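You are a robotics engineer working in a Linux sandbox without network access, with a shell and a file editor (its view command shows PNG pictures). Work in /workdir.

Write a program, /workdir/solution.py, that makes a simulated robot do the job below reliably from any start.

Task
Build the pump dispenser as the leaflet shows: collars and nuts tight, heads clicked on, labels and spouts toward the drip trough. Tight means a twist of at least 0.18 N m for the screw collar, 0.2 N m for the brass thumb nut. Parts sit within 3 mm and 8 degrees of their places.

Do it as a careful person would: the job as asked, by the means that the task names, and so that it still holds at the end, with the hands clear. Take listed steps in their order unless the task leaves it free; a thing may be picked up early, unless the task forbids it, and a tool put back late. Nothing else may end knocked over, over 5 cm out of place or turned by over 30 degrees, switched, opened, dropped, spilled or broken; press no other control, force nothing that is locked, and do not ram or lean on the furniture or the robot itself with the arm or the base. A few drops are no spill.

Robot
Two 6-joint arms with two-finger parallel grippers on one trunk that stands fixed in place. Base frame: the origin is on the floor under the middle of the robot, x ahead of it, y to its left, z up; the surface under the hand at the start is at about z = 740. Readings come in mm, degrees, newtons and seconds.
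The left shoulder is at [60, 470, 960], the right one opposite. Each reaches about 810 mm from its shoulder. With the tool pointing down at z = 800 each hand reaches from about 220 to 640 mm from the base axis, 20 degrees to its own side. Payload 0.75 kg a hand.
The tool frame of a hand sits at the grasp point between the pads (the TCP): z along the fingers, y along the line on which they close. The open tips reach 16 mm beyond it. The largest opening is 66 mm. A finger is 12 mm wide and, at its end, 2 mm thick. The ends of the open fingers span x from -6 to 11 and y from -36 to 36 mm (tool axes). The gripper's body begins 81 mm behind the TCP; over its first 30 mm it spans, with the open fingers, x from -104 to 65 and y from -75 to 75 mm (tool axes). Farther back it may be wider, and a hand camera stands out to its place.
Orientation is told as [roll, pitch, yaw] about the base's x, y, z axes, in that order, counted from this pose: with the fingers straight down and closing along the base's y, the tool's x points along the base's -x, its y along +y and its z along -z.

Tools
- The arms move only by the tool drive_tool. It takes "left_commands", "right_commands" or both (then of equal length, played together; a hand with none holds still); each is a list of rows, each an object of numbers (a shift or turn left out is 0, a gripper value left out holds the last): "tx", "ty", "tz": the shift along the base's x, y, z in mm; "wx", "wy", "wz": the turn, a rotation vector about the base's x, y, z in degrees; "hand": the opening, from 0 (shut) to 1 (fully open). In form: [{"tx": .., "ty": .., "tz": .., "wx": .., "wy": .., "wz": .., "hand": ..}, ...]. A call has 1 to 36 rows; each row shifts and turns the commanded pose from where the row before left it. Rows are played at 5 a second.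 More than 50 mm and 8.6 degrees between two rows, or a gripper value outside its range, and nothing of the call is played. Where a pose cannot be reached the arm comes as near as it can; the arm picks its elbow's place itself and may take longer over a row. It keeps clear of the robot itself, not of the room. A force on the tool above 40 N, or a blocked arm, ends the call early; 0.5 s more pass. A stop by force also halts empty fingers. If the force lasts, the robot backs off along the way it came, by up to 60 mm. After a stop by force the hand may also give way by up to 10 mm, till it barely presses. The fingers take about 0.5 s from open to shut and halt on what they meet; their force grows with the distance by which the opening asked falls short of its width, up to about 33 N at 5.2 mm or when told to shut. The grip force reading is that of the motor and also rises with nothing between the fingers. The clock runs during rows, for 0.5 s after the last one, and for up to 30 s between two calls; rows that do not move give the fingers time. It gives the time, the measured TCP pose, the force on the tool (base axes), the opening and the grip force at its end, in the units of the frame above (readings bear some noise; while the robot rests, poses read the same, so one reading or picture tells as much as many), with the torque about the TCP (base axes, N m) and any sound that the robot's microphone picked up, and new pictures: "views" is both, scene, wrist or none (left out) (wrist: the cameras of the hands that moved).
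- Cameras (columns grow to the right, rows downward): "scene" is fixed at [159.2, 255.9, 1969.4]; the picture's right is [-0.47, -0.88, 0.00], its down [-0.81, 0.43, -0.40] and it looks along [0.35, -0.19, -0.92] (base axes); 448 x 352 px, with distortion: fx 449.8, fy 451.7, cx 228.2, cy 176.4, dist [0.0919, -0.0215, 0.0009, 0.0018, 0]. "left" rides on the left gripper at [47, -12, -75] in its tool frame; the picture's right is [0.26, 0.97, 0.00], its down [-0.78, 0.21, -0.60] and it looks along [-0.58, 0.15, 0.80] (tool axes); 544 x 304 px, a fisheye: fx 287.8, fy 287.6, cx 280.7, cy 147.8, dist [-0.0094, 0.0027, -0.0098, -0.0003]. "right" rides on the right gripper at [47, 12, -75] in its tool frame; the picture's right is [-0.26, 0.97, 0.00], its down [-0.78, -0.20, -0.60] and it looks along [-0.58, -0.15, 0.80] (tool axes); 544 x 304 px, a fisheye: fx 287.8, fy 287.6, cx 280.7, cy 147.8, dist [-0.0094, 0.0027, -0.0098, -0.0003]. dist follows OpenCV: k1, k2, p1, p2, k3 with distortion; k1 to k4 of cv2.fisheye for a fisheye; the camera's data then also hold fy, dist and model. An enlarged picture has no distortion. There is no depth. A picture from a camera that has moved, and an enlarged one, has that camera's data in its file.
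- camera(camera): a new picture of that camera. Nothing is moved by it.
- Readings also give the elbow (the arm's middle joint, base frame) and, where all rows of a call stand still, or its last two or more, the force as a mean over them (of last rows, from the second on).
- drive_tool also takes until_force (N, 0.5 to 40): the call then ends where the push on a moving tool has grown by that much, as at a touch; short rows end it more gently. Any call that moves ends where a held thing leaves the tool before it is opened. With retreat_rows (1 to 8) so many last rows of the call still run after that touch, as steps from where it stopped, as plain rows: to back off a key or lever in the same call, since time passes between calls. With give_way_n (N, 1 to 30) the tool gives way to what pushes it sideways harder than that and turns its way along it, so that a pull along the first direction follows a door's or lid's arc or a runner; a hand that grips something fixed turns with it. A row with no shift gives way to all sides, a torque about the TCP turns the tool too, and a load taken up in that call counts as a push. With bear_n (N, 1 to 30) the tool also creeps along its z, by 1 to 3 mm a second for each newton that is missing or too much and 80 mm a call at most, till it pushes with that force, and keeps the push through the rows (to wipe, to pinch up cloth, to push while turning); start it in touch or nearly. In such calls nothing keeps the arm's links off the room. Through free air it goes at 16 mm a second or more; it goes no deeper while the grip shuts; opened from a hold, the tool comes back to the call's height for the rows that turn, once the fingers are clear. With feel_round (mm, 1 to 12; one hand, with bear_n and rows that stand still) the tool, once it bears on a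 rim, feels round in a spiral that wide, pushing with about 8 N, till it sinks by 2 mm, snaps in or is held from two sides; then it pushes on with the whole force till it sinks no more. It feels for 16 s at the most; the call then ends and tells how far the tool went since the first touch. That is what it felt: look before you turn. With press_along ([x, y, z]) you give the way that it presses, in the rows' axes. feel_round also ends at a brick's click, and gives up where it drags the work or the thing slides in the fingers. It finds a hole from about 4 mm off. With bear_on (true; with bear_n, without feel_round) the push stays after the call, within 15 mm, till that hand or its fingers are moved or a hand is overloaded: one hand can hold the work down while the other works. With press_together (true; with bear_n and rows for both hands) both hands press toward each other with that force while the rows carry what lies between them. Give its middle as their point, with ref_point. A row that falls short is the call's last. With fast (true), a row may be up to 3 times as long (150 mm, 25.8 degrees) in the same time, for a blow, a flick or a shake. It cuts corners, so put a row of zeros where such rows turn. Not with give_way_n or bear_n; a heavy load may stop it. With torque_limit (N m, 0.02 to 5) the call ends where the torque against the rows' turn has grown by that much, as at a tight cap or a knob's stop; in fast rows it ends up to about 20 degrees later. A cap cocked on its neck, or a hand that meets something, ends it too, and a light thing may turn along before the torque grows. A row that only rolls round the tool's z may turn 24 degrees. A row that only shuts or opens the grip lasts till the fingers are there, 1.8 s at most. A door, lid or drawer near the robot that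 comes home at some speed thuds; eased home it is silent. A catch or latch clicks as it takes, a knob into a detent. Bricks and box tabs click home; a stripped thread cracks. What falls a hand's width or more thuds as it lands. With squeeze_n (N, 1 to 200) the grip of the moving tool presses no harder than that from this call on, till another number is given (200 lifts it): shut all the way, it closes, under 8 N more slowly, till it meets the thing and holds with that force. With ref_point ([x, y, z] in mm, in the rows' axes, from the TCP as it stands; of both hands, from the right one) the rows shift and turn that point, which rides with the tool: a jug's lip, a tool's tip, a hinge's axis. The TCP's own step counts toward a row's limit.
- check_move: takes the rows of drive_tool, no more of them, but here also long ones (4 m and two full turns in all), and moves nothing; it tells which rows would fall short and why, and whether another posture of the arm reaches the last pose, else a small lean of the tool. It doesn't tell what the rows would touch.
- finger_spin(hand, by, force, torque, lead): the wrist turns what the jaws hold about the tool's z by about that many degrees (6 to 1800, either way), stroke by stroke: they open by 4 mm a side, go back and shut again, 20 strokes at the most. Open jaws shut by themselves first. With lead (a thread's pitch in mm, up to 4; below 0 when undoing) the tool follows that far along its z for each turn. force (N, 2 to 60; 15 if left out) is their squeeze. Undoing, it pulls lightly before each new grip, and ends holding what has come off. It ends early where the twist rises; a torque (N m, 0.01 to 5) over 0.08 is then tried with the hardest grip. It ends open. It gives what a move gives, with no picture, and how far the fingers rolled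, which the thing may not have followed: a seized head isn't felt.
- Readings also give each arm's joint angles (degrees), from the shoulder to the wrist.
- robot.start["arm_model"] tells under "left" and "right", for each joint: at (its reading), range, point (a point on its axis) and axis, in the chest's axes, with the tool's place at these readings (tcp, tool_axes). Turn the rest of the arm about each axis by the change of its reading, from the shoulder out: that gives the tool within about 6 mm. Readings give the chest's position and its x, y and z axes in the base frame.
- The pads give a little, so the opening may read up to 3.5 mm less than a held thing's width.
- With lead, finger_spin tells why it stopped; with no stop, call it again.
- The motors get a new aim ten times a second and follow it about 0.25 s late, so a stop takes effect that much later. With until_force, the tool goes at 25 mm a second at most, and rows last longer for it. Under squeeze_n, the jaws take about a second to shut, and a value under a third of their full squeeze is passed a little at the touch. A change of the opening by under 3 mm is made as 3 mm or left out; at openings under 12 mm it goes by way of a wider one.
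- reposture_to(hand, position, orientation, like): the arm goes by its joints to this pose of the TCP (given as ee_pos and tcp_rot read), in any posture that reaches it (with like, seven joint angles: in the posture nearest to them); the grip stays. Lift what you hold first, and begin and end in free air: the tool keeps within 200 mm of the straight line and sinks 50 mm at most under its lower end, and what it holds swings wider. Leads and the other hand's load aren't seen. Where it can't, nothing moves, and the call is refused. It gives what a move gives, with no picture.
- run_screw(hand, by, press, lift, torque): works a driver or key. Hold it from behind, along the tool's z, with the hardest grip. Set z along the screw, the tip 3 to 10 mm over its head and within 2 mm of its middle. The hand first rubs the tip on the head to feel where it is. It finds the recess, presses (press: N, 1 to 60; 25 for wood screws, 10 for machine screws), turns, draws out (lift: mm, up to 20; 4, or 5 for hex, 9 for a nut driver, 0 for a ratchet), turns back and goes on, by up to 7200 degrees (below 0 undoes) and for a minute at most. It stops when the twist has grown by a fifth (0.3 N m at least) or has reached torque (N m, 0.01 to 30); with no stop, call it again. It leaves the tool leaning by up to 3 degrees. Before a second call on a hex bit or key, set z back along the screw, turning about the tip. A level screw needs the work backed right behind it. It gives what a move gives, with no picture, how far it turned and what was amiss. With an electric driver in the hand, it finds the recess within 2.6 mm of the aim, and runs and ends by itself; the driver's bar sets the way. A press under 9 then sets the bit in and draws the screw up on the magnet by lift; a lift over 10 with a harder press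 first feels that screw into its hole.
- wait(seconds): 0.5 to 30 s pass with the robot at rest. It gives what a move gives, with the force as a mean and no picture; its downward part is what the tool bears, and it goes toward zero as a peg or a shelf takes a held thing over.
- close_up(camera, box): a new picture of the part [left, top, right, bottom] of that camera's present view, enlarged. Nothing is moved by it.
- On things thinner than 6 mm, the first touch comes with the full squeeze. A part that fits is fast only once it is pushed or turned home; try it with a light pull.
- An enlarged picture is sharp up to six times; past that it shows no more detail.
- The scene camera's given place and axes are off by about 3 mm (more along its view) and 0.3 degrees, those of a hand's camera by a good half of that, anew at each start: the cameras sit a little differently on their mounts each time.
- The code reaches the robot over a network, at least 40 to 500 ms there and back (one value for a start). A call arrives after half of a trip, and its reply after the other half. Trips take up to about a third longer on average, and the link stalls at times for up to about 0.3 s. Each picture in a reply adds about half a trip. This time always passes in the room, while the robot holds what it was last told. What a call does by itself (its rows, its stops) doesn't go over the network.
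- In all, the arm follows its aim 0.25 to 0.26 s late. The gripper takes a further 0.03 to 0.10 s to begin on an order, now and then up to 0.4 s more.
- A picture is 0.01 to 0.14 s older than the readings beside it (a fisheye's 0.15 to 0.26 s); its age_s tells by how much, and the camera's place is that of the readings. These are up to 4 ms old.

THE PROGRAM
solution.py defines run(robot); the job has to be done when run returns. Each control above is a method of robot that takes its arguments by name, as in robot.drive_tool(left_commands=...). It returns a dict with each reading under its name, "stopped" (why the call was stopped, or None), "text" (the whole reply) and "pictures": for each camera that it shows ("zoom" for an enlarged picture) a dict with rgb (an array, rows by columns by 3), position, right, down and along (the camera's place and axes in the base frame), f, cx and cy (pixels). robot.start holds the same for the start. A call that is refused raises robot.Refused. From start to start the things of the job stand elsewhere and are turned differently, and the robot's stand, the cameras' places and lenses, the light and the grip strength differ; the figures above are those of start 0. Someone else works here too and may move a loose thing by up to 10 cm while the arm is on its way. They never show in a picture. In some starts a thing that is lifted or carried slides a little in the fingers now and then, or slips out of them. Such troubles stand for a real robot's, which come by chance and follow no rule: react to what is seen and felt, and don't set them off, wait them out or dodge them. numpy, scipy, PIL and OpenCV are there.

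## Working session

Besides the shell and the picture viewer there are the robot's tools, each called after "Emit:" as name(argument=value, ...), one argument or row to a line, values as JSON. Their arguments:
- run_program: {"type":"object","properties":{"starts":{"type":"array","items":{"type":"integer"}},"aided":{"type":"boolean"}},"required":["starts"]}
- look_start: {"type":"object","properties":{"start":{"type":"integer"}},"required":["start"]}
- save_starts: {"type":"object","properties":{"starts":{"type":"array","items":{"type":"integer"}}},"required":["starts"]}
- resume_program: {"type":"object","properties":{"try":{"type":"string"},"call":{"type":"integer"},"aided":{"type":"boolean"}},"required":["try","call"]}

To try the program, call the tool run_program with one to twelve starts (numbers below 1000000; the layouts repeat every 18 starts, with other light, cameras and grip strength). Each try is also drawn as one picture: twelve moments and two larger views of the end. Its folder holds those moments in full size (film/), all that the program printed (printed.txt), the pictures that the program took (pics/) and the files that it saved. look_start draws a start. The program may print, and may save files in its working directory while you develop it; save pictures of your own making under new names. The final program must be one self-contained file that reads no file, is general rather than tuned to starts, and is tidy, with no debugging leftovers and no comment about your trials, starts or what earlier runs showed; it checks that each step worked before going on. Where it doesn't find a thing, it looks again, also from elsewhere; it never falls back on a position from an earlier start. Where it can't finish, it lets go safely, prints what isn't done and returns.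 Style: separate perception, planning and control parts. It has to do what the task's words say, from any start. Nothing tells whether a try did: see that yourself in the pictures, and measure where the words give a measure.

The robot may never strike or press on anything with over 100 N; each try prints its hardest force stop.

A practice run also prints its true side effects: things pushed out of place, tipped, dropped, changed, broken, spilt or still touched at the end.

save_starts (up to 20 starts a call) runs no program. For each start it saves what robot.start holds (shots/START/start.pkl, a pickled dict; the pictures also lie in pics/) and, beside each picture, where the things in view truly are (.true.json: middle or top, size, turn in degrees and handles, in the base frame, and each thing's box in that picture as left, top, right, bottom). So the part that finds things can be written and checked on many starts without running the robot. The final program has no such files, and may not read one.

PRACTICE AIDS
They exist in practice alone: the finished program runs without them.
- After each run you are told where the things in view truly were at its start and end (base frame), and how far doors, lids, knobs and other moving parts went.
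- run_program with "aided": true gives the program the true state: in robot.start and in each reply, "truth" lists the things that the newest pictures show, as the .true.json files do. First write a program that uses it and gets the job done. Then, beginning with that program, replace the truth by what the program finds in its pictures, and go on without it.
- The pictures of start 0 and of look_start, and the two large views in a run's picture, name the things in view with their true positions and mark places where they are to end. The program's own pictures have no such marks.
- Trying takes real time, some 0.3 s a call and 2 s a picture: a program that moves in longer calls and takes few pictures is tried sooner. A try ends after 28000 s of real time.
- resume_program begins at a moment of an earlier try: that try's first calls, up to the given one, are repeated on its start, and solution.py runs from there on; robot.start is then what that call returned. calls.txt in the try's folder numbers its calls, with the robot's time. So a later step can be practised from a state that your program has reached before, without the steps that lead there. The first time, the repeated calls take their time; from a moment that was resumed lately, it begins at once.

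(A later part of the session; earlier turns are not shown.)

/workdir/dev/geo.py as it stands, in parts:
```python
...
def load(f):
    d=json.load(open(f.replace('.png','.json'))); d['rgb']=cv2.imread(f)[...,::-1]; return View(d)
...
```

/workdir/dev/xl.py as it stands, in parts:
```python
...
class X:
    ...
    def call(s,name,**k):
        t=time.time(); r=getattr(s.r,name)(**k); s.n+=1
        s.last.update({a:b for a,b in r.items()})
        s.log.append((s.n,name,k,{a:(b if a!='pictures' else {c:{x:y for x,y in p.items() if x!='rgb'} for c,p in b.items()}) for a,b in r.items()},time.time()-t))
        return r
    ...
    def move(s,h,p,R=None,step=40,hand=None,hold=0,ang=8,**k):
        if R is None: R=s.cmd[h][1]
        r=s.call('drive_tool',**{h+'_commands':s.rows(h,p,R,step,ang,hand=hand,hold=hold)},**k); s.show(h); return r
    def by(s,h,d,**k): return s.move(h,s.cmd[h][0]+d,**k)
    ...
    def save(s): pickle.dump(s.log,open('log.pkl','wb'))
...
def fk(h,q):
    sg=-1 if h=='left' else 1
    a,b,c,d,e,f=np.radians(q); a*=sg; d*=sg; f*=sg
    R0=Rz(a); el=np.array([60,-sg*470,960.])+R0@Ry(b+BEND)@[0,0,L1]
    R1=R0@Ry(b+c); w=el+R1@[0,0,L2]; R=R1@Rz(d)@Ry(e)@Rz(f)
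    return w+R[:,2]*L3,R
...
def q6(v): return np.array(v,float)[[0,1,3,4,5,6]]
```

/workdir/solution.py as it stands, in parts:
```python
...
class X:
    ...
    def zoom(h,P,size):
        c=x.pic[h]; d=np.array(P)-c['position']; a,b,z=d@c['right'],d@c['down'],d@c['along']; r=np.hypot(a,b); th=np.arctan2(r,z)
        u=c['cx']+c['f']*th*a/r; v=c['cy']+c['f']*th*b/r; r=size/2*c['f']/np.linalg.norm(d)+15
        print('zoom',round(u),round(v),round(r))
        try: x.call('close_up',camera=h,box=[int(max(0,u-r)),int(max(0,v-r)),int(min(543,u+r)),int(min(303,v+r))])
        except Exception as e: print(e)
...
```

```bash
cd /workdir && python - <<'E'
import cv2,json,glob
for f in sorted(glob.glob('keep/r003/*zoom.png'))[:3]+sorted(glob.glob('keep/r006_2/*zoom.png'))[:2]+sorted(glob.glob('keep/r007/*zoom.png'))[:2]+['keep/r007/045_left.png']: print(f,cv2.imread(f).shape,open(f[:-3]+'json').read().replace('\n','').replace(' ',''))
import pickle
L=pickle.load(open('runs/006_start2/log.pkl','rb'))
for l in L[:4]: print(l[1],l[2] if l[1]!='drive_tool' else '',l[3].keys(),l[4],l[3].get('time'))
E
cat dev/xl.py - > solution.py <<'E'
import cv2
def run(robot):
    x=X(robot)
    rows={}
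    for h in('left','right'):
        q0=q6(robot.start[h+'_joint angles']); q1=np.array([-75,-10,105,0,85,0.]); rows[h]=[]
        qm=q1.copy(); qm[0]=q0[0]; qm[5]=q0[5]
        for q in list(np.linspace(q0,qm,9)[1:])+list(np.linspace(qm,q1,25)[1:]):
            rows[h]+=x.rows(h,*fk(h,q),step=50,ang=8.6)
    n=max(map(len,rows.values()))
    for h in rows: rows[h]+=[{'tx':0.}]*(n-len(rows[h]))
    r=x.call('drive_tool',left_commands=rows['left'],right_commands=rows['right'],views='scene')
    p=r['pictures']['scene']; R=np.array([p['right'],p['down'],p['along']])
    for cx in(370,670):
        for cy in(-370,-110,150,410):
            c=R@(np.array([cx,cy,770])-p['position']); u=c[:2]/c[2]; u=u*(1+p['dist'][0]*(u@u))*p['f']+[p['cx'],p['cy']]; s=p['f']*200/c[2]
            b=np.clip(np.r_[u-[s*1.27,s],u+[s*1.27,s]],0,[448,352,448,352]).round().astype(int).tolist()
            try: x.call('close_up',camera='scene',box=b)
            except robot.Refused as e: print(b,e)
    x.save()
E
```

```text
keep/r003/001_zoom.png (352, 448, 3) {"position":[159.2,255.9,1969.4],"right":[-0.4702,-0.8826,0.0],"down":[-0.8097,0.4314,-0.3979],"along":[0.3511,-0.1871,-0.9174],"f":1004.7,"cx":247.8,"cy":366.1,"age_s":0.083}
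keep/r003/002_zoom.png (352, 448, 3) {"position":[159.2,255.9,1969.4],"right":[-0.4702,-0.8826,0.0],"down":[-0.8097,0.4314,-0.3979],"along":[0.3511,-0.1871,-0.9174],"f":2295.3,"cx":481.5,"cy":688.0,"age_s":0.049}
keep/r003/003_zoom.png (352, 448, 3) {"position":[159.2,255.9,1969.4],"right":[-0.4702,-0.8826,0.0],"down":[-0.8097,0.4314,-0.3979],"along":[0.3511,-0.1871,-0.9174],"f":2155.1,"cx":144.1,"cy":762.2,"age_s":0.072}
keep/r006_2/002_zoom.png (352, 448, 3) {"position":[281.9,-784.7,1901.3],"right":[0.9567,-0.2911,0.0],"down":[-0.2181,-0.7167,-0.6624],"along":[0.1928,0.6337,-0.7492],"f":1707.4,"cx":268.4,"cy":152.9,"age_s":0.081}
keep/r006_2/003_zoom.png (352, 448, 3) {"position":[281.9,-784.7,1901.3],"right":[0.9567,-0.2911,0.0],"down":[-0.2181,-0.7167,-0.6624],"along":[0.1928,0.6337,-0.7492],"f":2303.7,"cx":473.3,"cy":-3.0,"age_s":0.104}
keep/r007/014_zoom.png (544, 544, 3) {"position":[283.3,-370.9,904.2],"right":[-0.0891,0.9959,0.0135],"down":[0.808,0.0643,0.5857],"along":[0.5825,0.063,-0.8104],"f":1541.8,"cx":252.7,"cy":564.3,"age_s":0.197}
keep/r007/017_zoom.png (544, 544, 3) {"position":[212.0,-393.7,838.8],"right":[-0.1417,0.9771,0.1585],"down":[0.3393,-0.1024,0.9351],"along":[0.9299,0.1863,-0.317],"f":1520.1,"cx":295.8,"cy":643.4,"age_s":0.203}
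keep/r007/045_left.png (304, 544, 3) {"position":[456.4,335.0,1011.6],"right":[-0.0596,0.9933,-0.0986],"down":[0.479,0.115,0.8703],"along":[0.8758,0.0047,-0.4826],"f":287.8,"cx":280.7,"cy":147.8,"fy":287.6,"dist":[-0.0094,0.0027,-0.0098,-0.0003],"model":"fisheye","age_s":0.263}
drive_tool  dict_keys(['stopped', 'text', 'time', 'left_ee_pos', 'left_tcp_rot', 'left_ft_force', 'left_torque', 'left_width', 'left_gripper_force', 'left_joint angles', 'left_elbow', 'right_ee_pos', 'right_tcp_rot', 'right_ft_force', 'right_torque', 'right_width', 'right_gripper_force', 'right_joint angles', 'right_elbow', "left joints allow a turn about the tool's z of", "right joints allow a turn about the tool's z of", 'chest position', 'chest axes', 'truth', 'pictures']) 4.923646450042725 6.6
close_up {'camera': 'scene', 'box': [170, 136, 263, 229]} dict_keys(['stopped', 'text', '3.80 times; it has an f, cx and cy of its own', 'truth', 'pictures']) 0.3124814033508301 None
close_up {'camera': 'scene', 'box': [145, 177, 214, 246]} dict_keys(['stopped', 'text', '5.13 times; it has an f, cx and cy of its own', 'truth', 'pictures']) 0.27849364280700684 None
close_up {'camera': 'scene', 'box': [175, 103, 235, 163]} dict_keys(['stopped', 'text', '5.91 times; it has an f, cx and cy of its own', 'truth', 'pictures']) 0.2841956615447998 None
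```

Emit:
run_program(
  starts=[18,19,20,21,22,23,24,25,26],
  aided=true,
)

```text
start 18: the program ran to its end; ended at 8 s after 9 calls; force stops 0; side effects: none; picture: runs/008_start18/film.png
truly, at the start (base frame, mm): dispenser stand middle [573.0, 53.0, 812.0], turned -85.0 degrees; drip trough middle [405.0, 40.0, 749.0], turned -104.0 degrees; shampoo flask middle [511.0, 244.0, 793.0], turned -111.0 degrees; dip tube middle [669.0, 391.0, 821.0], turned -85.0 degrees; conditioner flask middle [437.0, 248.0, 793.0], turned -67.0 degrees; dip tube middle [674.0, 331.0, 821.0], turned -85.0 degrees; body wash flask middle [589.0, 296.0, 793.0], turned -93.0 degrees; dip tube middle [679.0, 271.0, 821.0], turned -85.0 degrees; locking bar middle [641.0, -311.0, 762.0], turned -94.0 degrees; screw collar middle [396.0, -146.0, 748.0], turned -64.0 degrees; pump head middle [541.0, -118.0, 751.0], turned -113.0 degrees; screw collar middle [433.0, -206.0, 748.0], turned -99.0 degrees; pump head middle [510.0, -194.0, 751.0], turned -115.0 degrees; screw collar middle [327.0, -158.0, 748.0], turned -59.0 degrees; pump head middle [423.0, -276.0, 751.0], turned -108.0 degrees; brass thumb nut middle [359.0, -360.0, 747.0], turned -124.0 degrees
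truly, at the end (base frame, mm): dispenser stand middle [573.0, 53.0, 812.0], turned -85.0 degrees; drip trough middle [405.0, 40.0, 749.0], turned -104.0 degrees; shampoo flask middle [511.0, 244.0, 793.0], turned -111.0 degrees; dip tube middle [669.0, 391.0, 821.0], turned -85.0 degrees; conditioner flask middle [437.0, 248.0, 793.0], turned -67.0 degrees; dip tube middle [674.0, 331.0, 821.0], turned -85.0 degrees; body wash flask middle [589.0, 296.0, 793.0], turned -93.0 degrees; dip tube middle [679.0, 271.0, 821.0], turned -85.0 degrees; locking bar middle [641.0, -311.0, 762.0], turned -94.0 degrees; screw collar middle [396.0, -146.0, 748.0], turned -64.0 degrees; pump head middle [541.0, -118.0, 751.0], turned -113.0 degrees; screw collar middle [433.0, -206.0, 748.0], turned -99.0 degrees; pump head middle [510.0, -194.0, 751.0], turned -115.0 degrees; screw collar middle [327.0, -158.0, 748.0], turned -59.0 degrees; pump head middle [423.0, -276.0, 751.0], turned -108.0 degrees; brass thumb nut middle [359.0, -360.0, 747.0], turned -124.0 degrees

start 19: the program ran to its end; ended at 9 s after 9 calls; force stops 0; side effects: none; picture: runs/008_start19/film.png
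truly, at the start (base frame, mm): dispenser stand middle [597.0, 42.0, 812.0], turned -108.0 degrees; drip trough middle [402.0, -23.0, 749.0], turned -66.0 degrees; shampoo flask middle [337.0, 184.0, 793.0], turned -103.0 degrees; dip tube middle [559.0, 375.0, 821.0], turned -54.0 degrees; conditioner flask middle [360.0, 314.0, 793.0], turned -118.0 degrees; dip tube middle [594.0, 326.0, 821.0], turned -54.0 degrees; body wash flask middle [452.0, 335.0, 793.0], turned -56.0 degrees; dip tube middle [629.0, 278.0, 821.0], turned -54.0 degrees; locking bar middle [604.0, -308.0, 762.0], turned -80.0 degrees; screw collar middle [306.0, -71.0, 748.0], turned -103.0 degrees; pump head middle [508.0, -144.0, 751.0], turned -104.0 degrees; screw collar middle [343.0, -187.0, 748.0], turned -125.0 degrees; pump head middle [512.0, -195.0, 751.0], turned -95.0 degrees; screw collar middle [440.0, -210.0, 748.0], turned -118.0 degrees; pump head middle [477.0, -285.0, 751.0], turned -87.0 degrees; brass thumb nut middle [449.0, -402.0, 747.0], turned -91.0 degrees
truly, at the end (base frame, mm): dispenser stand middle [597.0, 42.0, 812.0], turned -108.0 degrees; drip trough middle [402.0, -23.0, 749.0], turned -66.0 degrees; shampoo flask middle [337.0, 184.0, 793.0], turned -103.0 degrees; dip tube middle [559.0, 375.0, 821.0], turned -54.0 degrees; conditioner flask middle [360.0, 314.0, 793.0], turned -118.0 degrees; dip tube middle [594.0, 326.0, 821.0], turned -54.0 degrees; body wash flask middle [452.0, 335.0, 793.0], turned -56.0 degrees; dip tube middle [629.0, 278.0, 821.0], turned -54.0 degrees; locking bar middle [604.0, -308.0, 762.0], turned -80.0 degrees; screw collar middle [306.0, -71.0, 748.0], turned -103.0 degrees; pump head middle [508.0, -144.0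, 751.0], turned -104.0 degrees; screw collar middle [343.0, -187.0, 748.0], turned -125.0 degrees; pump head middle [512.0, -195.0, 751.0], turned -95.0 degrees; screw collar middle [440.0, -210.0, 748.0], turned -118.0 degrees; pump head middle [477.0, -285.0, 751.0], turned -87.0 degrees; brass thumb nut middle [449.0, -402.0, 747.0], turned -91.0 degrees

start 20: the program ran to its end; ended at 9 s after 9 calls; force stops 0; side effects: none; picture: runs/008_start20/film.png
truly, at the start (base frame, mm): dispenser stand middle [519.0, 119.0, 812.0], turned -85.0 degrees; drip trough middle [387.0, 90.0, 749.0], turned -62.0 degrees; shampoo flask middle [548.0, 372.0, 793.0], turned -76.0 degrees; dip tube middle [646.0, 431.0, 821.0], turned -89.0 degrees; conditioner flask middle [333.0, 358.0, 793.0], turned -67.0 degrees; dip tube middle [647.0, 371.0, 821.0], turned -89.0 degrees; body wash flask middle [386.0, 490.0, 793.0], turned -52.0 degrees; dip tube middle [648.0, 311.0, 821.0], turned -89.0 degrees; locking bar middle [637.0, -196.0, 762.0], turned -76.0 degrees; screw collar middle [400.0, -96.0, 748.0], turned -71.0 degrees; pump head middle [482.0, -94.0, 751.0], turned -93.0 degrees; screw collar middle [413.0, -165.0, 748.0], turned -80.0 degrees; pump head middle [481.0, -164.0, 751.0], turned -87.0 degrees; screw collar middle [487.0, -212.0, 748.0], turned -85.0 degrees; pump head middle [551.0, -210.0, 751.0], turned -80.0 degrees; brass thumb nut middle [419.0, -253.0, 747.0], turned -47.0 degrees
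truly, at the end (base frame, mm): dispenser stand middle [519.0, 119.0, 812.0], turned -85.0 degrees; drip trough middle [387.0, 90.0, 749.0], turned -62.0 degrees; shampoo flask middle [548.0, 372.0, 793.0], turned -76.0 degrees; dip tube middle [646.0, 431.0, 821.0], turned -89.0 degrees; conditioner flask middle [333.0, 358.0, 793.0], turned -67.0 degrees; dip tube middle [647.0, 371.0, 821.0], turned -89.0 degrees; body wash flask middle [386.0, 490.0, 793.0], turned -52.0 degrees; dip tube middle [648.0, 311.0, 821.0], turned -89.0 degrees; locking bar middle [637.0, -196.0, 762.0], turned -76.0 degrees; screw collar middle [400.0, -96.0, 748.0], turned -71.0 degrees; pump head middle [482.0, -94.0, 751.0], turned -93.0 degrees; screw collar middle [413.0, -165.0, 748.0], turned -80.0 degrees; pump head middle [481.0, -164.0, 751.0], turned -87.0 degrees; screw collar middle [487.0, -212.0, 748.0], turned -85.0 degrees; pump head middle [551.0, -210.0, 751.0], turned -80.0 degrees; brass thumb nut middle [419.0, -253.0, 747.0], turned -47.0 degrees

start 21: the program ran to its end; ended at 9 s after 9 calls; force stops 0; side effects: none; picture: runs/008_start21/film.png
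truly, at the start (base frame, mm): dispenser stand middle [586.0, 109.0, 812.0], turned -91.0 degrees; drip trough middle [419.0, 79.0, 749.0], turned -120.0 degrees; shampoo flask middle [476.0, 312.0, 793.0], turned -67.0 degrees; dip tube middle [660.0, 425.0, 821.0], turned -84.0 degrees; conditioner flask middle [383.0, 288.0, 793.0], turned -114.0 degrees; dip tube middle [666.0, 365.0, 821.0], turned -84.0 degrees; body wash flask middle [519.0, 458.0, 793.0], turned -75.0 degrees; dip tube middle [672.0, 305.0, 821.0], turned -84.0 degrees; locking bar middle [599.0, -230.0, 762.0], turned -96.0 degrees; screw collar middle [427.0, -58.0, 748.0], turned -101.0 degrees; pump head middle [557.0, -68.0, 751.0], turned -95.0 degrees; screw collar middle [375.0, -65.0, 748.0], turned -100.0 degrees; pump head middle [473.0, -137.0, 751.0], turned -134.0 degrees; screw collar middle [388.0, -184.0, 748.0], turned -125.0 degrees; pump head middle [455.0, -212.0, 751.0], turned -78.0 degrees; brass thumb nut middle [533.0, -282.0, 747.0], turned -128.0 degrees
truly, at the end (base frame, mm): dispenser stand middle [586.0, 109.0, 812.0], turned -91.0 degrees; drip trough middle [419.0, 79.0, 749.0], turned -120.0 degrees; shampoo flask middle [476.0, 312.0, 793.0], turned -67.0 degrees; dip tube middle [660.0, 425.0, 821.0], turned -84.0 degrees; conditioner flask middle [383.0, 288.0, 793.0], turned -114.0 degrees; dip tube middle [666.0, 365.0, 821.0], turned -84.0 degrees; body wash flask middle [519.0, 458.0, 793.0], turned -75.0 degrees; dip tube middle [672.0, 305.0, 821.0], turned -84.0 degrees; locking bar middle [599.0, -230.0, 762.0], turned -96.0 degrees; screw collar middle [427.0, -58.0, 748.0], turned -101.0 degrees; pump head middle [557.0, -68.0, 751.0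], turned -95.0 degrees; screw collar middle [375.0, -65.0, 748.0], turned -100.0 degrees; pump head middle [473.0, -137.0, 751.0], turned -134.0 degrees; screw collar middle [388.0, -184.0, 748.0], turned -125.0 degrees; pump head middle [455.0, -212.0, 751.0], turned -78.0 degrees; brass thumb nut middle [533.0, -282.0, 747.0], turned -128.0 degrees

start 22: the program ran to its end; ended at 10 s after 9 calls; force stops 0; side effects: none; picture: runs/008_start22/film.png
truly, at the start (base frame, mm): dispenser stand middle [580.0, 42.0, 812.0], turned -122.0 degrees; drip trough middle [393.0, 44.0, 749.0], turned -84.0 degrees; shampoo flask middle [374.0, 190.0, 793.0], turned -101.0 degrees; dip tube middle [596.0, 430.0, 821.0], turned -103.0 degrees; conditioner flask middle [564.0, 234.0, 793.0], turned -72.0 degrees; dip tube middle [582.0, 372.0, 821.0], turned -103.0 degrees; body wash flask middle [336.0, 383.0, 793.0], turned -79.0 degrees; dip tube middle [568.0, 313.0, 821.0], turned -103.0 degrees; locking bar middle [602.0, -252.0, 762.0], turned -82.0 degrees; screw collar middle [376.0, -132.0, 748.0], turned -83.0 degrees; pump head middle [519.0, -137.0, 751.0], turned -95.0 degrees; screw collar middle [445.0, -146.0, 748.0], turned -71.0 degrees; pump head middle [473.0, -209.0, 751.0], turned -104.0 degrees; screw collar middle [329.0, -241.0, 748.0], turned -73.0 degrees; pump head middle [513.0, -309.0, 751.0], turned -106.0 degrees; brass thumb nut middle [450.0, -362.0, 747.0], turned -94.0 degrees
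truly, at the end (base frame, mm): dispenser stand middle [580.0, 42.0, 812.0], turned -122.0 degrees; drip trough middle [393.0, 44.0, 749.0], turned -84.0 degrees; shampoo flask middle [374.0, 190.0, 793.0], turned -101.0 degrees; dip tube middle [596.0, 430.0, 821.0], turned -103.0 degrees; conditioner flask middle [564.0, 234.0, 793.0], turned -72.0 degrees; dip tube middle [582.0, 372.0, 821.0], turned -103.0 degrees; body wash flask middle [336.0, 383.0, 793.0], turned -79.0 degrees; dip tube middle [568.0, 313.0, 821.0], turned -103.0 degrees; locking bar middle [602.0, -252.0, 762.0], turned -82.0 degrees; screw collar middle [376.0, -132.0, 748.0], turned -83.0 degrees; pump head middle [519.0, -137.0, 751.0], turned -95.0 degrees; screw collar middle [445.0, -146.0, 748.0], turned -71.0 degrees; pump head middle [473.0, -209.0, 751.0], turned -104.0 degrees; screw collar middle [329.0, -241.0, 748.0], turned -73.0 degrees; pump head middle [513.0, -309.0, 751.0], turned -106.0 degrees; brass thumb nut middle [450.0, -362.0, 747.0], turned -94.0 degrees

start 23: the program ran to its end; ended at 9 s after 9 calls; force stops 0; side effects: none; picture: runs/008_start23/film.png
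truly, at the start (base frame, mm): dispenser stand middle [520.0, 39.0, 812.0], turned -94.0 degrees; drip trough middle [404.0, 86.0, 749.0], turned -93.0 degrees; shampoo flask middle [478.0, 260.0, 793.0], turned -94.0 degrees; dip tube middle [646.0, 275.0, 821.0], turned -90.0 degrees; conditioner flask middle [339.0, 258.0, 793.0], turned -97.0 degrees; dip tube middle [646.0, 215.0, 821.0], turned -90.0 degrees; body wash flask middle [348.0, 332.0, 793.0], turned -83.0 degrees; dip tube middle [647.0, 155.0, 821.0], turned -90.0 degrees; locking bar middle [608.0, -257.0, 762.0], turned -82.0 degrees; screw collar middle [345.0, -108.0, 748.0], turned -69.0 degrees; pump head middle [635.0, -62.0, 751.0], turned -99.0 degrees; screw collar middle [383.0, -191.0, 748.0], turned -83.0 degrees; pump head middle [523.0, -166.0, 751.0], turned -58.0 degrees; screw collar middle [437.0, -199.0, 748.0], turned -89.0 degrees; pump head middle [513.0, -322.0, 751.0], turned -103.0 degrees; brass thumb nut middle [324.0, -294.0, 747.0], turned -79.0 degrees
truly, at the end (base frame, mm): dispenser stand middle [520.0, 39.0, 812.0], turned -94.0 degrees; drip trough middle [404.0, 86.0, 749.0], turned -93.0 degrees; shampoo flask middle [478.0, 260.0, 793.0], turned -94.0 degrees; dip tube middle [646.0, 275.0, 821.0], turned -90.0 degrees; conditioner flask middle [339.0, 258.0, 793.0], turned -97.0 degrees; dip tube middle [646.0, 215.0, 821.0], turned -90.0 degrees; body wash flask middle [348.0, 332.0, 793.0], turned -83.0 degrees; dip tube middle [647.0, 155.0, 821.0], turned -90.0 degrees; locking bar middle [608.0, -257.0, 762.0], turned -82.0 degrees; screw collar middle [345.0, -108.0, 748.0], turned -69.0 degrees; pump head middle [635.0, -62.0, 751.0], turned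 -99.0 degrees; screw collar middle [383.0, -191.0, 748.0], turned -83.0 degrees; pump head middle [523.0, -166.0, 751.0], turned -58.0 degrees; screw collar middle [437.0, -199.0, 748.0], turned -89.0 degrees; pump head middle [513.0, -322.0, 751.0], turned -103.0 degrees; brass thumb nut middle [324.0, -294.0, 747.0], turned -79.0 degrees

start 24: the program ran to its end; ended at 8 s after 9 calls; force stops 0; side effects: none; picture: runs/008_start24/film.png
truly, at the start (base frame, mm): dispenser stand middle [575.0, 65.0, 812.0], turned -82.0 degrees; drip trough middle [431.0, 36.0, 749.0], turned -104.0 degrees; shampoo flask middle [429.0, 203.0, 793.0], turned -81.0 degrees; dip tube middle [567.0, 393.0, 821.0], turned -73.0 degrees; conditioner flask middle [469.0, 299.0, 793.0], turned -62.0 degrees; dip tube middle [584.0, 335.0, 821.0], turned -73.0 degrees; body wash flask middle [459.0, 393.0, 793.0], turned -127.0 degrees; dip tube middle [601.0, 278.0, 821.0], turned -73.0 degrees; locking bar middle [617.0, -270.0, 762.0], turned -87.0 degrees; screw collar middle [390.0, -129.0, 748.0], turned -72.0 degrees; pump head middle [570.0, -110.0, 751.0], turned -102.0 degrees; screw collar middle [458.0, -164.0, 748.0], turned -66.0 degrees; pump head middle [525.0, -218.0, 751.0], turned -87.0 degrees; screw collar middle [356.0, -204.0, 748.0], turned -108.0 degrees; pump head middle [455.0, -280.0, 751.0], turned -85.0 degrees; brass thumb nut middle [421.0, -344.0, 747.0], turned -82.0 degrees
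truly, at the end (base frame, mm): dispenser stand middle [575.0, 65.0, 812.0], turned -82.0 degrees; drip trough middle [431.0, 36.0, 749.0], turned -104.0 degrees; shampoo flask middle [429.0, 203.0, 793.0], turned -81.0 degrees; dip tube middle [567.0, 393.0, 821.0], turned -73.0 degrees; conditioner flask middle [469.0, 299.0, 793.0], turned -62.0 degrees; dip tube middle [584.0, 335.0, 821.0], turned -73.0 degrees; body wash flask middle [459.0, 393.0, 793.0], turned -127.0 degrees; dip tube middle [601.0, 278.0, 821.0], turned -73.0 degrees; locking bar middle [617.0, -270.0, 762.0], turned -87.0 degrees; screw collar middle [390.0, -129.0, 748.0], turned -72.0 degrees; pump head middle [570.0, -110.0, 751.0], turned -102.0 degrees; screw collar middle [458.0, -164.0, 748.0], turned -66.0 degrees; pump head middle [525.0, -218.0, 751.0], turned -87.0 degrees; screw collar middle [356.0, -204.0, 748.0], turned -108.0 degrees; pump head middle [455.0, -280.0, 751.0], turned -85.0 degrees; brass thumb nut middle [421.0, -344.0, 747.0], turned -82.0 degrees

start 25: the program ran to its end; ended at 8 s after 9 calls; force stops 0; side effects: none; picture: runs/008_start25/film.png
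truly, at the start (base frame, mm): dispenser stand middle [605.0, -96.0, 812.0], turned -104.0 degrees; drip trough middle [431.0, -25.0, 749.0], turned -80.0 degrees; shampoo flask middle [428.0, 123.0, 793.0], turned -94.0 degrees; dip tube middle [647.0, 240.0, 821.0], turned -95.0 degrees; conditioner flask middle [523.0, 93.0, 793.0], turned -78.0 degrees; dip tube middle [642.0, 180.0, 821.0], turned -95.0 degrees; body wash flask middle [432.0, 302.0, 793.0], turned -74.0 degrees; dip tube middle [638.0, 121.0, 821.0], turned -95.0 degrees; locking bar middle [629.0, -406.0, 762.0], turned -89.0 degrees; screw collar middle [392.0, -246.0, 748.0], turned -60.0 degrees; pump head middle [491.0, -267.0, 751.0], turned -72.0 degrees; screw collar middle [345.0, -309.0, 748.0], turned -84.0 degrees; pump head middle [509.0, -331.0, 751.0], turned -64.0 degrees; screw collar middle [429.0, -336.0, 748.0], turned -80.0 degrees; pump head middle [484.0, -406.0, 751.0], turned -79.0 degrees; brass thumb nut middle [329.0, -380.0, 747.0], turned -84.0 degrees
truly, at the end (base frame, mm): dispenser stand middle [605.0, -96.0, 812.0], turned -104.0 degrees; drip trough middle [431.0, -25.0, 749.0], turned -80.0 degrees; shampoo flask middle [428.0, 123.0, 793.0], turned -94.0 degrees; dip tube middle [647.0, 240.0, 821.0], turned -95.0 degrees; conditioner flask middle [523.0, 93.0, 793.0], turned -78.0 degrees; dip tube middle [642.0, 180.0, 821.0], turned -95.0 degrees; body wash flask middle [432.0, 302.0, 793.0], turned -74.0 degrees; dip tube middle [638.0, 121.0, 821.0], turned -95.0 degrees; locking bar middle [629.0, -406.0, 762.0], turned -89.0 degrees; screw collar middle [392.0, -246.0, 748.0], turned -60.0 degrees; pump head middle [491.0, -267.0, 751.0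], turned -72.0 degrees; screw collar middle [345.0, -309.0, 748.0], turned -84.0 degrees; pump head middle [509.0, -331.0, 751.0], turned -64.0 degrees; screw collar middle [429.0, -336.0, 748.0], turned -80.0 degrees; pump head middle [484.0, -406.0, 751.0], turned -79.0 degrees; brass thumb nut middle [329.0, -380.0, 747.0], turned -84.0 degrees

start 26: the program ran to its end; ended at 12 s after 9 calls; force stops 0; side effects: none; picture: runs/008_start26/film.png
truly, at the start (base frame, mm): dispenser stand middle [602.0, 42.0, 812.0], turned -90.0 degrees; drip trough middle [418.0, -40.0, 749.0], turned -82.0 degrees; shampoo flask middle [448.0, 170.0, 793.0], turned -61.0 degrees; dip tube middle [646.0, 364.0, 821.0], turned -100.0 degrees; conditioner flask middle [442.0, 251.0, 793.0], turned -109.0 degrees; dip tube middle [635.0, 305.0, 821.0], turned -100.0 degrees; body wash flask middle [447.0, 384.0, 793.0], turned -57.0 degrees; dip tube middle [624.0, 246.0, 821.0], turned -100.0 degrees; locking bar middle [648.0, -243.0, 762.0], turned -72.0 degrees; screw collar middle [474.0, -190.0, 748.0], turned -77.0 degrees; pump head middle [542.0, -132.0, 751.0], turned -119.0 degrees; screw collar middle [360.0, -205.0, 748.0], turned -123.0 degrees; pump head middle [501.0, -259.0, 751.0], turned -116.0 degrees; screw collar middle [496.0, -372.0, 748.0], turned -67.0 degrees; pump head middle [523.0, -321.0, 751.0], turned -92.0 degrees; brass thumb nut middle [339.0, -318.0, 747.0], turned -119.0 degrees
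truly, at the end (base frame, mm): dispenser stand middle [602.0, 42.0, 812.0], turned -90.0 degrees; drip trough middle [418.0, -40.0, 749.0], turned -82.0 degrees; shampoo flask middle [448.0, 170.0, 793.0], turned -61.0 degrees; dip tube middle [646.0, 364.0, 821.0], turned -100.0 degrees; conditioner flask middle [442.0, 251.0, 793.0], turned -109.0 degrees; dip tube middle [635.0, 305.0, 821.0], turned -100.0 degrees; body wash flask middle [447.0, 384.0, 793.0], turned -57.0 degrees; dip tube middle [624.0, 246.0, 821.0], turned -100.0 degrees; locking bar middle [648.0, -243.0, 762.0], turned -72.0 degrees; screw collar middle [474.0, -190.0, 748.0], turned -77.0 degrees; pump head middle [542.0, -132.0, 751.0], turned -119.0 degrees; screw collar middle [360.0, -205.0, 748.0], turned -123.0 degrees; pump head middle [501.0, -259.0, 751.0], turned -116.0 degrees; screw collar middle [496.0, -372.0, 748.0], turned -67.0 degrees; pump head middle [523.0, -321.0, 751.0], turned -92.0 degrees; brass thumb nut middle [339.0, -318.0, 747.0], turned -119.0 degrees
```

Emit:
run_program(
  starts=[27,28,29,30,31,32,33,34,35],
  aided=true,
)

```text
start 27: the program ran to its end; ended at 9 s after 9 calls; force stops 0; side effects: none; picture: runs/009_start27/film.png
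truly, at the start (base frame, mm): dispenser stand middle [582.0, 130.0, 812.0], turned -67.0 degrees; drip trough middle [382.0, 137.0, 749.0], turned -73.0 degrees; shampoo flask middle [349.0, 281.0, 793.0], turned -77.0 degrees; dip tube middle [657.0, 476.0, 821.0], turned -118.0 degrees; conditioner flask middle [443.0, 349.0, 793.0], turned -111.0 degrees; dip tube middle [629.0, 423.0, 821.0], turned -118.0 degrees; body wash flask middle [332.0, 439.0, 793.0], turned -79.0 degrees; dip tube middle [600.0, 370.0, 821.0], turned -118.0 degrees; locking bar middle [630.0, -169.0, 762.0], turned -97.0 degrees; screw collar middle [362.0, -54.0, 748.0], turned -98.0 degrees; pump head middle [437.0, -49.0, 751.0], turned -62.0 degrees; screw collar middle [447.0, -113.0, 748.0], turned -117.0 degrees; pump head middle [540.0, -144.0, 751.0], turned -68.0 degrees; screw collar middle [423.0, -179.0, 748.0], turned -59.0 degrees; pump head middle [488.0, -241.0, 751.0], turned -124.0 degrees; brass thumb nut middle [578.0, -329.0, 747.0], turned -74.0 degrees
truly, at the end (base frame, mm): dispenser stand middle [582.0, 130.0, 812.0], turned -67.0 degrees; drip trough middle [382.0, 137.0, 749.0], turned -73.0 degrees; shampoo flask middle [349.0, 281.0, 793.0], turned -77.0 degrees; dip tube middle [657.0, 476.0, 821.0], turned -118.0 degrees; conditioner flask middle [443.0, 349.0, 793.0], turned -111.0 degrees; dip tube middle [629.0, 423.0, 821.0], turned -118.0 degrees; body wash flask middle [332.0, 439.0, 793.0], turned -79.0 degrees; dip tube middle [600.0, 370.0, 821.0], turned -118.0 degrees; locking bar middle [630.0, -169.0, 762.0], turned -97.0 degrees; screw collar middle [362.0, -54.0, 748.0], turned -98.0 degrees; pump head middle [437.0, -49.0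, 751.0], turned -62.0 degrees; screw collar middle [447.0, -113.0, 748.0], turned -117.0 degrees; pump head middle [540.0, -144.0, 751.0], turned -68.0 degrees; screw collar middle [423.0, -179.0, 748.0], turned -59.0 degrees; pump head middle [488.0, -241.0, 751.0], turned -124.0 degrees; brass thumb nut middle [578.0, -329.0, 747.0], turned -74.0 degrees

start 28: the program ran to its end; ended at 10 s after 9 calls; force stops 0; side effects: none; picture: runs/009_start28/film.png
truly, at the start (base frame, mm): dispenser stand middle [596.0, 96.0, 812.0], turned -105.0 degrees; drip trough middle [413.0, 89.0, 749.0], turned -82.0 degrees; shampoo flask middle [333.0, 154.0, 793.0], turned -57.0 degrees; dip tube middle [569.0, 437.0, 821.0], turned -70.0 degrees; conditioner flask middle [349.0, 287.0, 793.0], turned -89.0 degrees; dip tube middle [589.0, 380.0, 821.0], turned -70.0 degrees; body wash flask middle [452.0, 372.0, 793.0], turned -101.0 degrees; dip tube middle [610.0, 324.0, 821.0], turned -70.0 degrees; locking bar middle [683.0, -215.0, 762.0], turned -79.0 degrees; screw collar middle [389.0, -49.0, 748.0], turned -110.0 degrees; pump head middle [463.0, -69.0, 751.0], turned -76.0 degrees; screw collar middle [426.0, -161.0, 748.0], turned -114.0 degrees; pump head middle [569.0, -98.0, 751.0], turned -105.0 degrees; screw collar middle [493.0, -273.0, 748.0], turned -84.0 degrees; pump head middle [579.0, -184.0, 751.0], turned -48.0 degrees; brass thumb nut middle [437.0, -314.0, 747.0], turned -57.0 degrees
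truly, at the end (base frame, mm): dispenser stand middle [596.0, 96.0, 812.0], turned -105.0 degrees; drip trough middle [413.0, 89.0, 749.0], turned -82.0 degrees; shampoo flask middle [333.0, 154.0, 793.0], turned -57.0 degrees; dip tube middle [569.0, 437.0, 821.0], turned -70.0 degrees; conditioner flask middle [349.0, 287.0, 793.0], turned -89.0 degrees; dip tube middle [589.0, 380.0, 821.0], turned -70.0 degrees; body wash flask middle [452.0, 372.0, 793.0], turned -101.0 degrees; dip tube middle [610.0, 324.0, 821.0], turned -70.0 degrees; locking bar middle [683.0, -215.0, 762.0], turned -79.0 degrees; screw collar middle [389.0, -49.0, 748.0], turned -110.0 degrees; pump head middle [463.0, -69.0, 751.0], turned -76.0 degrees; screw collar middle [426.0, -161.0, 748.0], turned -114.0 degrees; pump head middle [569.0, -98.0, 751.0], turned -105.0 degrees; screw collar middle [493.0, -273.0, 748.0], turned -84.0 degrees; pump head middle [579.0, -184.0, 751.0], turned -48.0 degrees; brass thumb nut middle [437.0, -314.0, 747.0], turned -57.0 degrees

start 29: the program ran to its end; ended at 8 s after 9 calls; force stops 0; side effects: none; picture: runs/009_start29/film.png
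truly, at the start (base frame, mm): dispenser stand middle [601.0, 86.0, 812.0], turned -106.0 degrees; drip trough middle [420.0, 97.0, 749.0], turned -92.0 degrees; shampoo flask middle [341.0, 160.0, 793.0], turned -118.0 degrees; dip tube middle [617.0, 388.0, 821.0], turned -88.0 degrees; conditioner flask middle [533.0, 328.0, 793.0], turned -61.0 degrees; dip tube middle [619.0, 328.0, 821.0], turned -88.0 degrees; body wash flask middle [451.0, 304.0, 793.0], turned -85.0 degrees; dip tube middle [621.0, 268.0, 821.0], turned -88.0 degrees; locking bar middle [648.0, -272.0, 762.0], turned -65.0 degrees; screw collar middle [472.0, -71.0, 748.0], turned -74.0 degrees; pump head middle [589.0, -101.0, 751.0], turned -90.0 degrees; screw collar middle [372.0, -123.0, 748.0], turned -60.0 degrees; pump head middle [462.0, -121.0, 751.0], turned -89.0 degrees; screw collar middle [457.0, -223.0, 748.0], turned -127.0 degrees; pump head middle [484.0, -170.0, 751.0], turned -96.0 degrees; brass thumb nut middle [336.0, -213.0, 747.0], turned -127.0 degrees
truly, at the end (base frame, mm): dispenser stand middle [601.0, 86.0, 812.0], turned -106.0 degrees; drip trough middle [420.0, 97.0, 749.0], turned -92.0 degrees; shampoo flask middle [341.0, 160.0, 793.0], turned -118.0 degrees; dip tube middle [617.0, 388.0, 821.0], turned -88.0 degrees; conditioner flask middle [533.0, 328.0, 793.0], turned -61.0 degrees; dip tube middle [619.0, 328.0, 821.0], turned -88.0 degrees; body wash flask middle [451.0, 304.0, 793.0], turned -85.0 degrees; dip tube middle [621.0, 268.0, 821.0], turned -88.0 degrees; locking bar middle [648.0, -272.0, 762.0], turned -65.0 degrees; screw collar middle [472.0, -71.0, 748.0], turned -74.0 degrees; pump head middle [589.0, -101.0, 751.0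], turned -90.0 degrees; screw collar middle [372.0, -123.0, 748.0], turned -60.0 degrees; pump head middle [462.0, -121.0, 751.0], turned -89.0 degrees; screw collar middle [457.0, -223.0, 748.0], turned -127.0 degrees; pump head middle [484.0, -170.0, 751.0], turned -96.0 degrees; brass thumb nut middle [336.0, -213.0, 747.0], turned -127.0 degrees

start 30: the program ran to its end; ended at 8 s after 9 calls; force stops 0; side effects: none; picture: runs/009_start30/film.png
truly, at the start (base frame, mm): dispenser stand middle [588.0, 26.0, 812.0], turned -67.0 degrees; drip trough middle [432.0, 11.0, 749.0], turned -101.0 degrees; shampoo flask middle [383.0, 222.0, 793.0], turned -64.0 degrees; dip tube middle [660.0, 373.0, 821.0], turned -120.0 degrees; conditioner flask middle [515.0, 229.0, 793.0], turned -116.0 degrees; dip tube middle [630.0, 321.0, 821.0], turned -120.0 degrees; body wash flask middle [490.0, 296.0, 793.0], turned -94.0 degrees; dip tube middle [600.0, 269.0, 821.0], turned -120.0 degrees; locking bar middle [695.0, -278.0, 762.0], turned -103.0 degrees; screw collar middle [387.0, -130.0, 748.0], turned -86.0 degrees; pump head middle [531.0, -148.0, 751.0], turned -109.0 degrees; screw collar middle [300.0, -76.0, 748.0], turned -113.0 degrees; pump head middle [451.0, -192.0, 751.0], turned -62.0 degrees; screw collar middle [355.0, -189.0, 748.0], turned -124.0 degrees; pump head middle [555.0, -308.0, 751.0], turned -85.0 degrees; brass thumb nut middle [396.0, -359.0, 747.0], turned -127.0 degrees
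truly, at the end (base frame, mm): dispenser stand middle [588.0, 26.0, 812.0], turned -67.0 degrees; drip trough middle [432.0, 11.0, 749.0], turned -101.0 degrees; shampoo flask middle [383.0, 222.0, 793.0], turned -64.0 degrees; dip tube middle [660.0, 373.0, 821.0], turned -120.0 degrees; conditioner flask middle [515.0, 229.0, 793.0], turned -116.0 degrees; dip tube middle [630.0, 321.0, 821.0], turned -120.0 degrees; body wash flask middle [490.0, 296.0, 793.0], turned -94.0 degrees; dip tube middle [600.0, 269.0, 821.0], turned -120.0 degrees; locking bar middle [695.0, -278.0, 762.0], turned -103.0 degrees; screw collar middle [387.0, -130.0, 748.0], turned -86.0 degrees; pump head middle [531.0, -148.0, 751.0], turned -109.0 degrees; screw collar middle [300.0, -76.0, 748.0], turned -113.0 degrees; pump head middle [451.0, -192.0, 751.0], turned -62.0 degrees; screw collar middle [355.0, -189.0, 748.0], turned -124.0 degrees; pump head middle [555.0, -308.0, 751.0], turned -85.0 degrees; brass thumb nut middle [396.0, -359.0, 747.0], turned -127.0 degrees

start 31: the program ran to its end; ended at 9 s after 9 calls; force stops 0; side effects: none; picture: runs/009_start31/film.png
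truly, at the start (base frame, mm): dispenser stand middle [572.0, 29.0, 812.0], turned -93.0 degrees; drip trough middle [431.0, 65.0, 749.0], turned -97.0 degrees; shampoo flask middle [435.0, 235.0, 793.0], turned -69.0 degrees; dip tube middle [713.0, 344.0, 821.0], turned -104.0 degrees; conditioner flask middle [594.0, 311.0, 793.0], turned -81.0 degrees; dip tube middle [699.0, 285.0, 821.0], turned -104.0 degrees; body wash flask middle [454.0, 327.0, 793.0], turned -97.0 degrees; dip tube middle [685.0, 227.0, 821.0], turned -104.0 degrees; locking bar middle [644.0, -318.0, 762.0], turned -90.0 degrees; screw collar middle [455.0, -112.0, 748.0], turned -82.0 degrees; pump head middle [579.0, -145.0, 751.0], turned -86.0 degrees; screw collar middle [333.0, -133.0, 748.0], turned -123.0 degrees; pump head middle [560.0, -192.0, 751.0], turned -88.0 degrees; screw collar middle [340.0, -281.0, 748.0], turned -64.0 degrees; pump head middle [433.0, -291.0, 751.0], turned -73.0 degrees; brass thumb nut middle [527.0, -416.0, 747.0], turned -119.0 degrees
truly, at the end (base frame, mm): dispenser stand middle [572.0, 29.0, 812.0], turned -93.0 degrees; drip trough middle [431.0, 65.0, 749.0], turned -97.0 degrees; shampoo flask middle [435.0, 235.0, 793.0], turned -69.0 degrees; dip tube middle [713.0, 344.0, 821.0], turned -104.0 degrees; conditioner flask middle [594.0, 311.0, 793.0], turned -81.0 degrees; dip tube middle [699.0, 285.0, 821.0], turned -104.0 degrees; body wash flask middle [454.0, 327.0, 793.0], turned -97.0 degrees; dip tube middle [685.0, 227.0, 821.0], turned -104.0 degrees; locking bar middle [644.0, -318.0, 762.0], turned -90.0 degrees; screw collar middle [455.0, -112.0, 748.0], turned -82.0 degrees; pump head middle [579.0, -145.0, 751.0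], turned -86.0 degrees; screw collar middle [333.0, -133.0, 748.0], turned -123.0 degrees; pump head middle [560.0, -192.0, 751.0], turned -88.0 degrees; screw collar middle [340.0, -281.0, 748.0], turned -64.0 degrees; pump head middle [433.0, -291.0, 751.0], turned -73.0 degrees; brass thumb nut middle [527.0, -416.0, 747.0], turned -119.0 degrees

start 32: the program ran to its end; ended at 12 s after 9 calls; force stops 0; side effects: none; picture: runs/009_start32/film.png
truly, at the start (base frame, mm): dispenser stand middle [604.0, 134.0, 812.0], turned -117.0 degrees; drip trough middle [457.0, 245.0, 749.0], turned -93.0 degrees; shampoo flask middle [337.0, 256.0, 793.0], turned -85.0 degrees; dip tube middle [565.0, 463.0, 821.0], turned -68.0 degrees; conditioner flask middle [402.0, 339.0, 793.0], turned -96.0 degrees; dip tube middle [588.0, 407.0, 821.0], turned -68.0 degrees; body wash flask middle [418.0, 408.0, 793.0], turned -75.0 degrees; dip tube middle [611.0, 352.0, 821.0], turned -68.0 degrees; locking bar middle [619.0, -192.0, 762.0], turned -77.0 degrees; screw collar middle [316.0, 55.0, 748.0], turned -73.0 degrees; pump head middle [522.0, -58.0, 751.0], turned -94.0 degrees; screw collar middle [406.0, -95.0, 748.0], turned -64.0 degrees; pump head middle [414.0, -25.0, 751.0], turned -83.0 degrees; screw collar middle [349.0, -156.0, 748.0], turned -102.0 degrees; pump head middle [523.0, -142.0, 751.0], turned -64.0 degrees; brass thumb nut middle [391.0, -212.0, 747.0], turned -82.0 degrees
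truly, at the end (base frame, mm): dispenser stand middle [604.0, 134.0, 812.0], turned -117.0 degrees; drip trough middle [457.0, 245.0, 749.0], turned -93.0 degrees; shampoo flask middle [337.0, 256.0, 793.0], turned -85.0 degrees; dip tube middle [565.0, 463.0, 821.0], turned -68.0 degrees; conditioner flask middle [402.0, 339.0, 793.0], turned -96.0 degrees; dip tube middle [588.0, 407.0, 821.0], turned -68.0 degrees; body wash flask middle [418.0, 408.0, 793.0], turned -75.0 degrees; dip tube middle [611.0, 352.0, 821.0], turned -68.0 degrees; locking bar middle [619.0, -192.0, 762.0], turned -77.0 degrees; screw collar middle [316.0, 55.0, 748.0], turned -73.0 degrees; pump head middle [522.0, -58.0, 751.0], turned -94.0 degrees; screw collar middle [406.0, -95.0, 748.0], turned -64.0 degrees; pump head middle [414.0, -25.0, 751.0], turned -83.0 degrees; screw collar middle [349.0, -156.0, 748.0], turned -102.0 degrees; pump head middle [523.0, -142.0, 751.0], turned -64.0 degrees; brass thumb nut middle [391.0, -212.0, 747.0], turned -82.0 degrees

start 33: the program ran to its end; ended at 8 s after 9 calls; force stops 0; side effects: none; picture: runs/009_start33/film.png
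truly, at the start (base frame, mm): dispenser stand middle [580.0, 83.0, 812.0], turned -90.0 degrees; drip trough middle [462.0, 54.0, 749.0], turned -106.0 degrees; shampoo flask middle [381.0, 250.0, 793.0], turned -71.0 degrees; dip tube middle [558.0, 380.0, 821.0], turned -98.0 degrees; conditioner flask middle [431.0, 319.0, 793.0], turned -101.0 degrees; dip tube middle [550.0, 320.0, 821.0], turned -98.0 degrees; body wash flask middle [400.0, 429.0, 793.0], turned -85.0 degrees; dip tube middle [541.0, 261.0, 821.0], turned -98.0 degrees; locking bar middle [714.0, -240.0, 762.0], turned -67.0 degrees; screw collar middle [330.0, -43.0, 748.0], turned -84.0 degrees; pump head middle [526.0, -157.0, 751.0], turned -81.0 degrees; screw collar middle [362.0, -136.0, 748.0], turned -110.0 degrees; pump head middle [435.0, -146.0, 751.0], turned -63.0 degrees; screw collar middle [434.0, -264.0, 748.0], turned -119.0 degrees; pump head middle [572.0, -216.0, 751.0], turned -77.0 degrees; brass thumb nut middle [580.0, -323.0, 747.0], turned -115.0 degrees
truly, at the end (base frame, mm): dispenser stand middle [580.0, 83.0, 812.0], turned -90.0 degrees; drip trough middle [462.0, 54.0, 749.0], turned -106.0 degrees; shampoo flask middle [381.0, 250.0, 793.0], turned -71.0 degrees; dip tube middle [558.0, 380.0, 821.0], turned -98.0 degrees; conditioner flask middle [431.0, 319.0, 793.0], turned -101.0 degrees; dip tube middle [550.0, 320.0, 821.0], turned -98.0 degrees; body wash flask middle [400.0, 429.0, 793.0], turned -85.0 degrees; dip tube middle [541.0, 261.0, 821.0], turned -98.0 degrees; locking bar middle [714.0, -240.0, 762.0], turned -67.0 degrees; screw collar middle [330.0, -43.0, 748.0], turned -84.0 degrees; pump head middle [526.0, -157.0, 751.0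], turned -81.0 degrees; screw collar middle [362.0, -136.0, 748.0], turned -110.0 degrees; pump head middle [435.0, -146.0, 751.0], turned -63.0 degrees; screw collar middle [434.0, -264.0, 748.0], turned -119.0 degrees; pump head middle [572.0, -216.0, 751.0], turned -77.0 degrees; brass thumb nut middle [580.0, -323.0, 747.0], turned -115.0 degrees

start 34: the program ran to its end; ended at 9 s after 9 calls; force stops 0; side effects: none; picture: runs/009_start34/film.png
truly, at the start (base frame, mm): dispenser stand middle [534.0, 94.0, 812.0], turned -93.0 degrees; drip trough middle [395.0, 141.0, 749.0], turned -87.0 degrees; shampoo flask middle [334.0, 169.0, 793.0], turned -79.0 degrees; dip tube middle [644.0, 432.0, 821.0], turned -97.0 degrees; conditioner flask middle [524.0, 310.0, 793.0], turned -106.0 degrees; dip tube middle [637.0, 372.0, 821.0], turned -97.0 degrees; body wash flask middle [458.0, 456.0, 793.0], turned -49.0 degrees; dip tube middle [630.0, 313.0, 821.0], turned -97.0 degrees; locking bar middle [629.0, -240.0, 762.0], turned -96.0 degrees; screw collar middle [343.0, -78.0, 748.0], turned -56.0 degrees; pump head middle [412.0, -7.0, 751.0], turned -66.0 degrees; screw collar middle [434.0, -119.0, 748.0], turned -66.0 degrees; pump head middle [510.0, -107.0, 751.0], turned -68.0 degrees; screw collar middle [544.0, -280.0, 748.0], turned -125.0 degrees; pump head middle [435.0, -229.0, 751.0], turned -87.0 degrees; brass thumb nut middle [340.0, -262.0, 747.0], turned -110.0 degrees
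truly, at the end (base frame, mm): dispenser stand middle [534.0, 94.0, 812.0], turned -93.0 degrees; drip trough middle [395.0, 141.0, 749.0], turned -87.0 degrees; shampoo flask middle [334.0, 169.0, 793.0], turned -79.0 degrees; dip tube middle [644.0, 432.0, 821.0], turned -97.0 degrees; conditioner flask middle [524.0, 310.0, 793.0], turned -106.0 degrees; dip tube middle [637.0, 372.0, 821.0], turned -97.0 degrees; body wash flask middle [458.0, 456.0, 793.0], turned -49.0 degrees; dip tube middle [630.0, 313.0, 821.0], turned -97.0 degrees; locking bar middle [629.0, -240.0, 762.0], turned -96.0 degrees; screw collar middle [343.0, -78.0, 748.0], turned -56.0 degrees; pump head middle [412.0, -7.0, 751.0], turned -66.0 degrees; screw collar middle [434.0, -119.0, 748.0], turned -66.0 degrees; pump head middle [510.0, -107.0, 751.0], turned -68.0 degrees; screw collar middle [544.0, -280.0, 748.0], turned -125.0 degrees; pump head middle [435.0, -229.0, 751.0], turned -87.0 degrees; brass thumb nut middle [340.0, -262.0, 747.0], turned -110.0 degrees

start 35: the program ran to its end; ended at 9 s after 9 calls; force stops 0; side effects: none; picture: runs/009_start35/film.png
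truly, at the start (base frame, mm): dispenser stand middle [538.0, 56.0, 812.0], turned -96.0 degrees; drip trough middle [410.0, 48.0, 749.0], turned -84.0 degrees; shampoo flask middle [381.0, 220.0, 793.0], turned -126.0 degrees; dip tube middle [512.0, 450.0, 821.0], turned -56.0 degrees; conditioner flask middle [432.0, 307.0, 793.0], turned -70.0 degrees; dip tube middle [545.0, 400.0, 821.0], turned -56.0 degrees; body wash flask middle [424.0, 420.0, 793.0], turned -62.0 degrees; dip tube middle [578.0, 350.0, 821.0], turned -56.0 degrees; locking bar middle [637.0, -233.0, 762.0], turned -68.0 degrees; screw collar middle [368.0, -119.0, 748.0], turned -103.0 degrees; pump head middle [503.0, -135.0, 751.0], turned -84.0 degrees; screw collar middle [430.0, -148.0, 748.0], turned -51.0 degrees; pump head middle [529.0, -185.0, 751.0], turned -85.0 degrees; screw collar middle [449.0, -225.0, 748.0], turned -99.0 degrees; pump head middle [527.0, -283.0, 751.0], turned -89.0 degrees; brass thumb nut middle [458.0, -325.0, 747.0], turned -83.0 degrees
truly, at the end (base frame, mm): dispenser stand middle [538.0, 56.0, 812.0], turned -96.0 degrees; drip trough middle [410.0, 48.0, 749.0], turned -84.0 degrees; shampoo flask middle [381.0, 220.0, 793.0], turned -126.0 degrees; dip tube middle [512.0, 450.0, 821.0], turned -56.0 degrees; conditioner flask middle [432.0, 307.0, 793.0], turned -70.0 degrees; dip tube middle [545.0, 400.0, 821.0], turned -56.0 degrees; body wash flask middle [424.0, 420.0, 793.0], turned -62.0 degrees; dip tube middle [578.0, 350.0, 821.0], turned -56.0 degrees; locking bar middle [637.0, -233.0, 762.0], turned -68.0 degrees; screw collar middle [368.0, -119.0, 748.0], turned -103.0 degrees; pump head middle [503.0, -135.0, 751.0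], turned -84.0 degrees; screw collar middle [430.0, -148.0, 748.0], turned -51.0 degrees; pump head middle [529.0, -185.0, 751.0], turned -85.0 degrees; screw collar middle [449.0, -225.0, 748.0], turned -99.0 degrees; pump head middle [527.0, -283.0, 751.0], turned -89.0 degrees; brass thumb nut middle [458.0, -325.0, 747.0], turned -83.0 degrees
```

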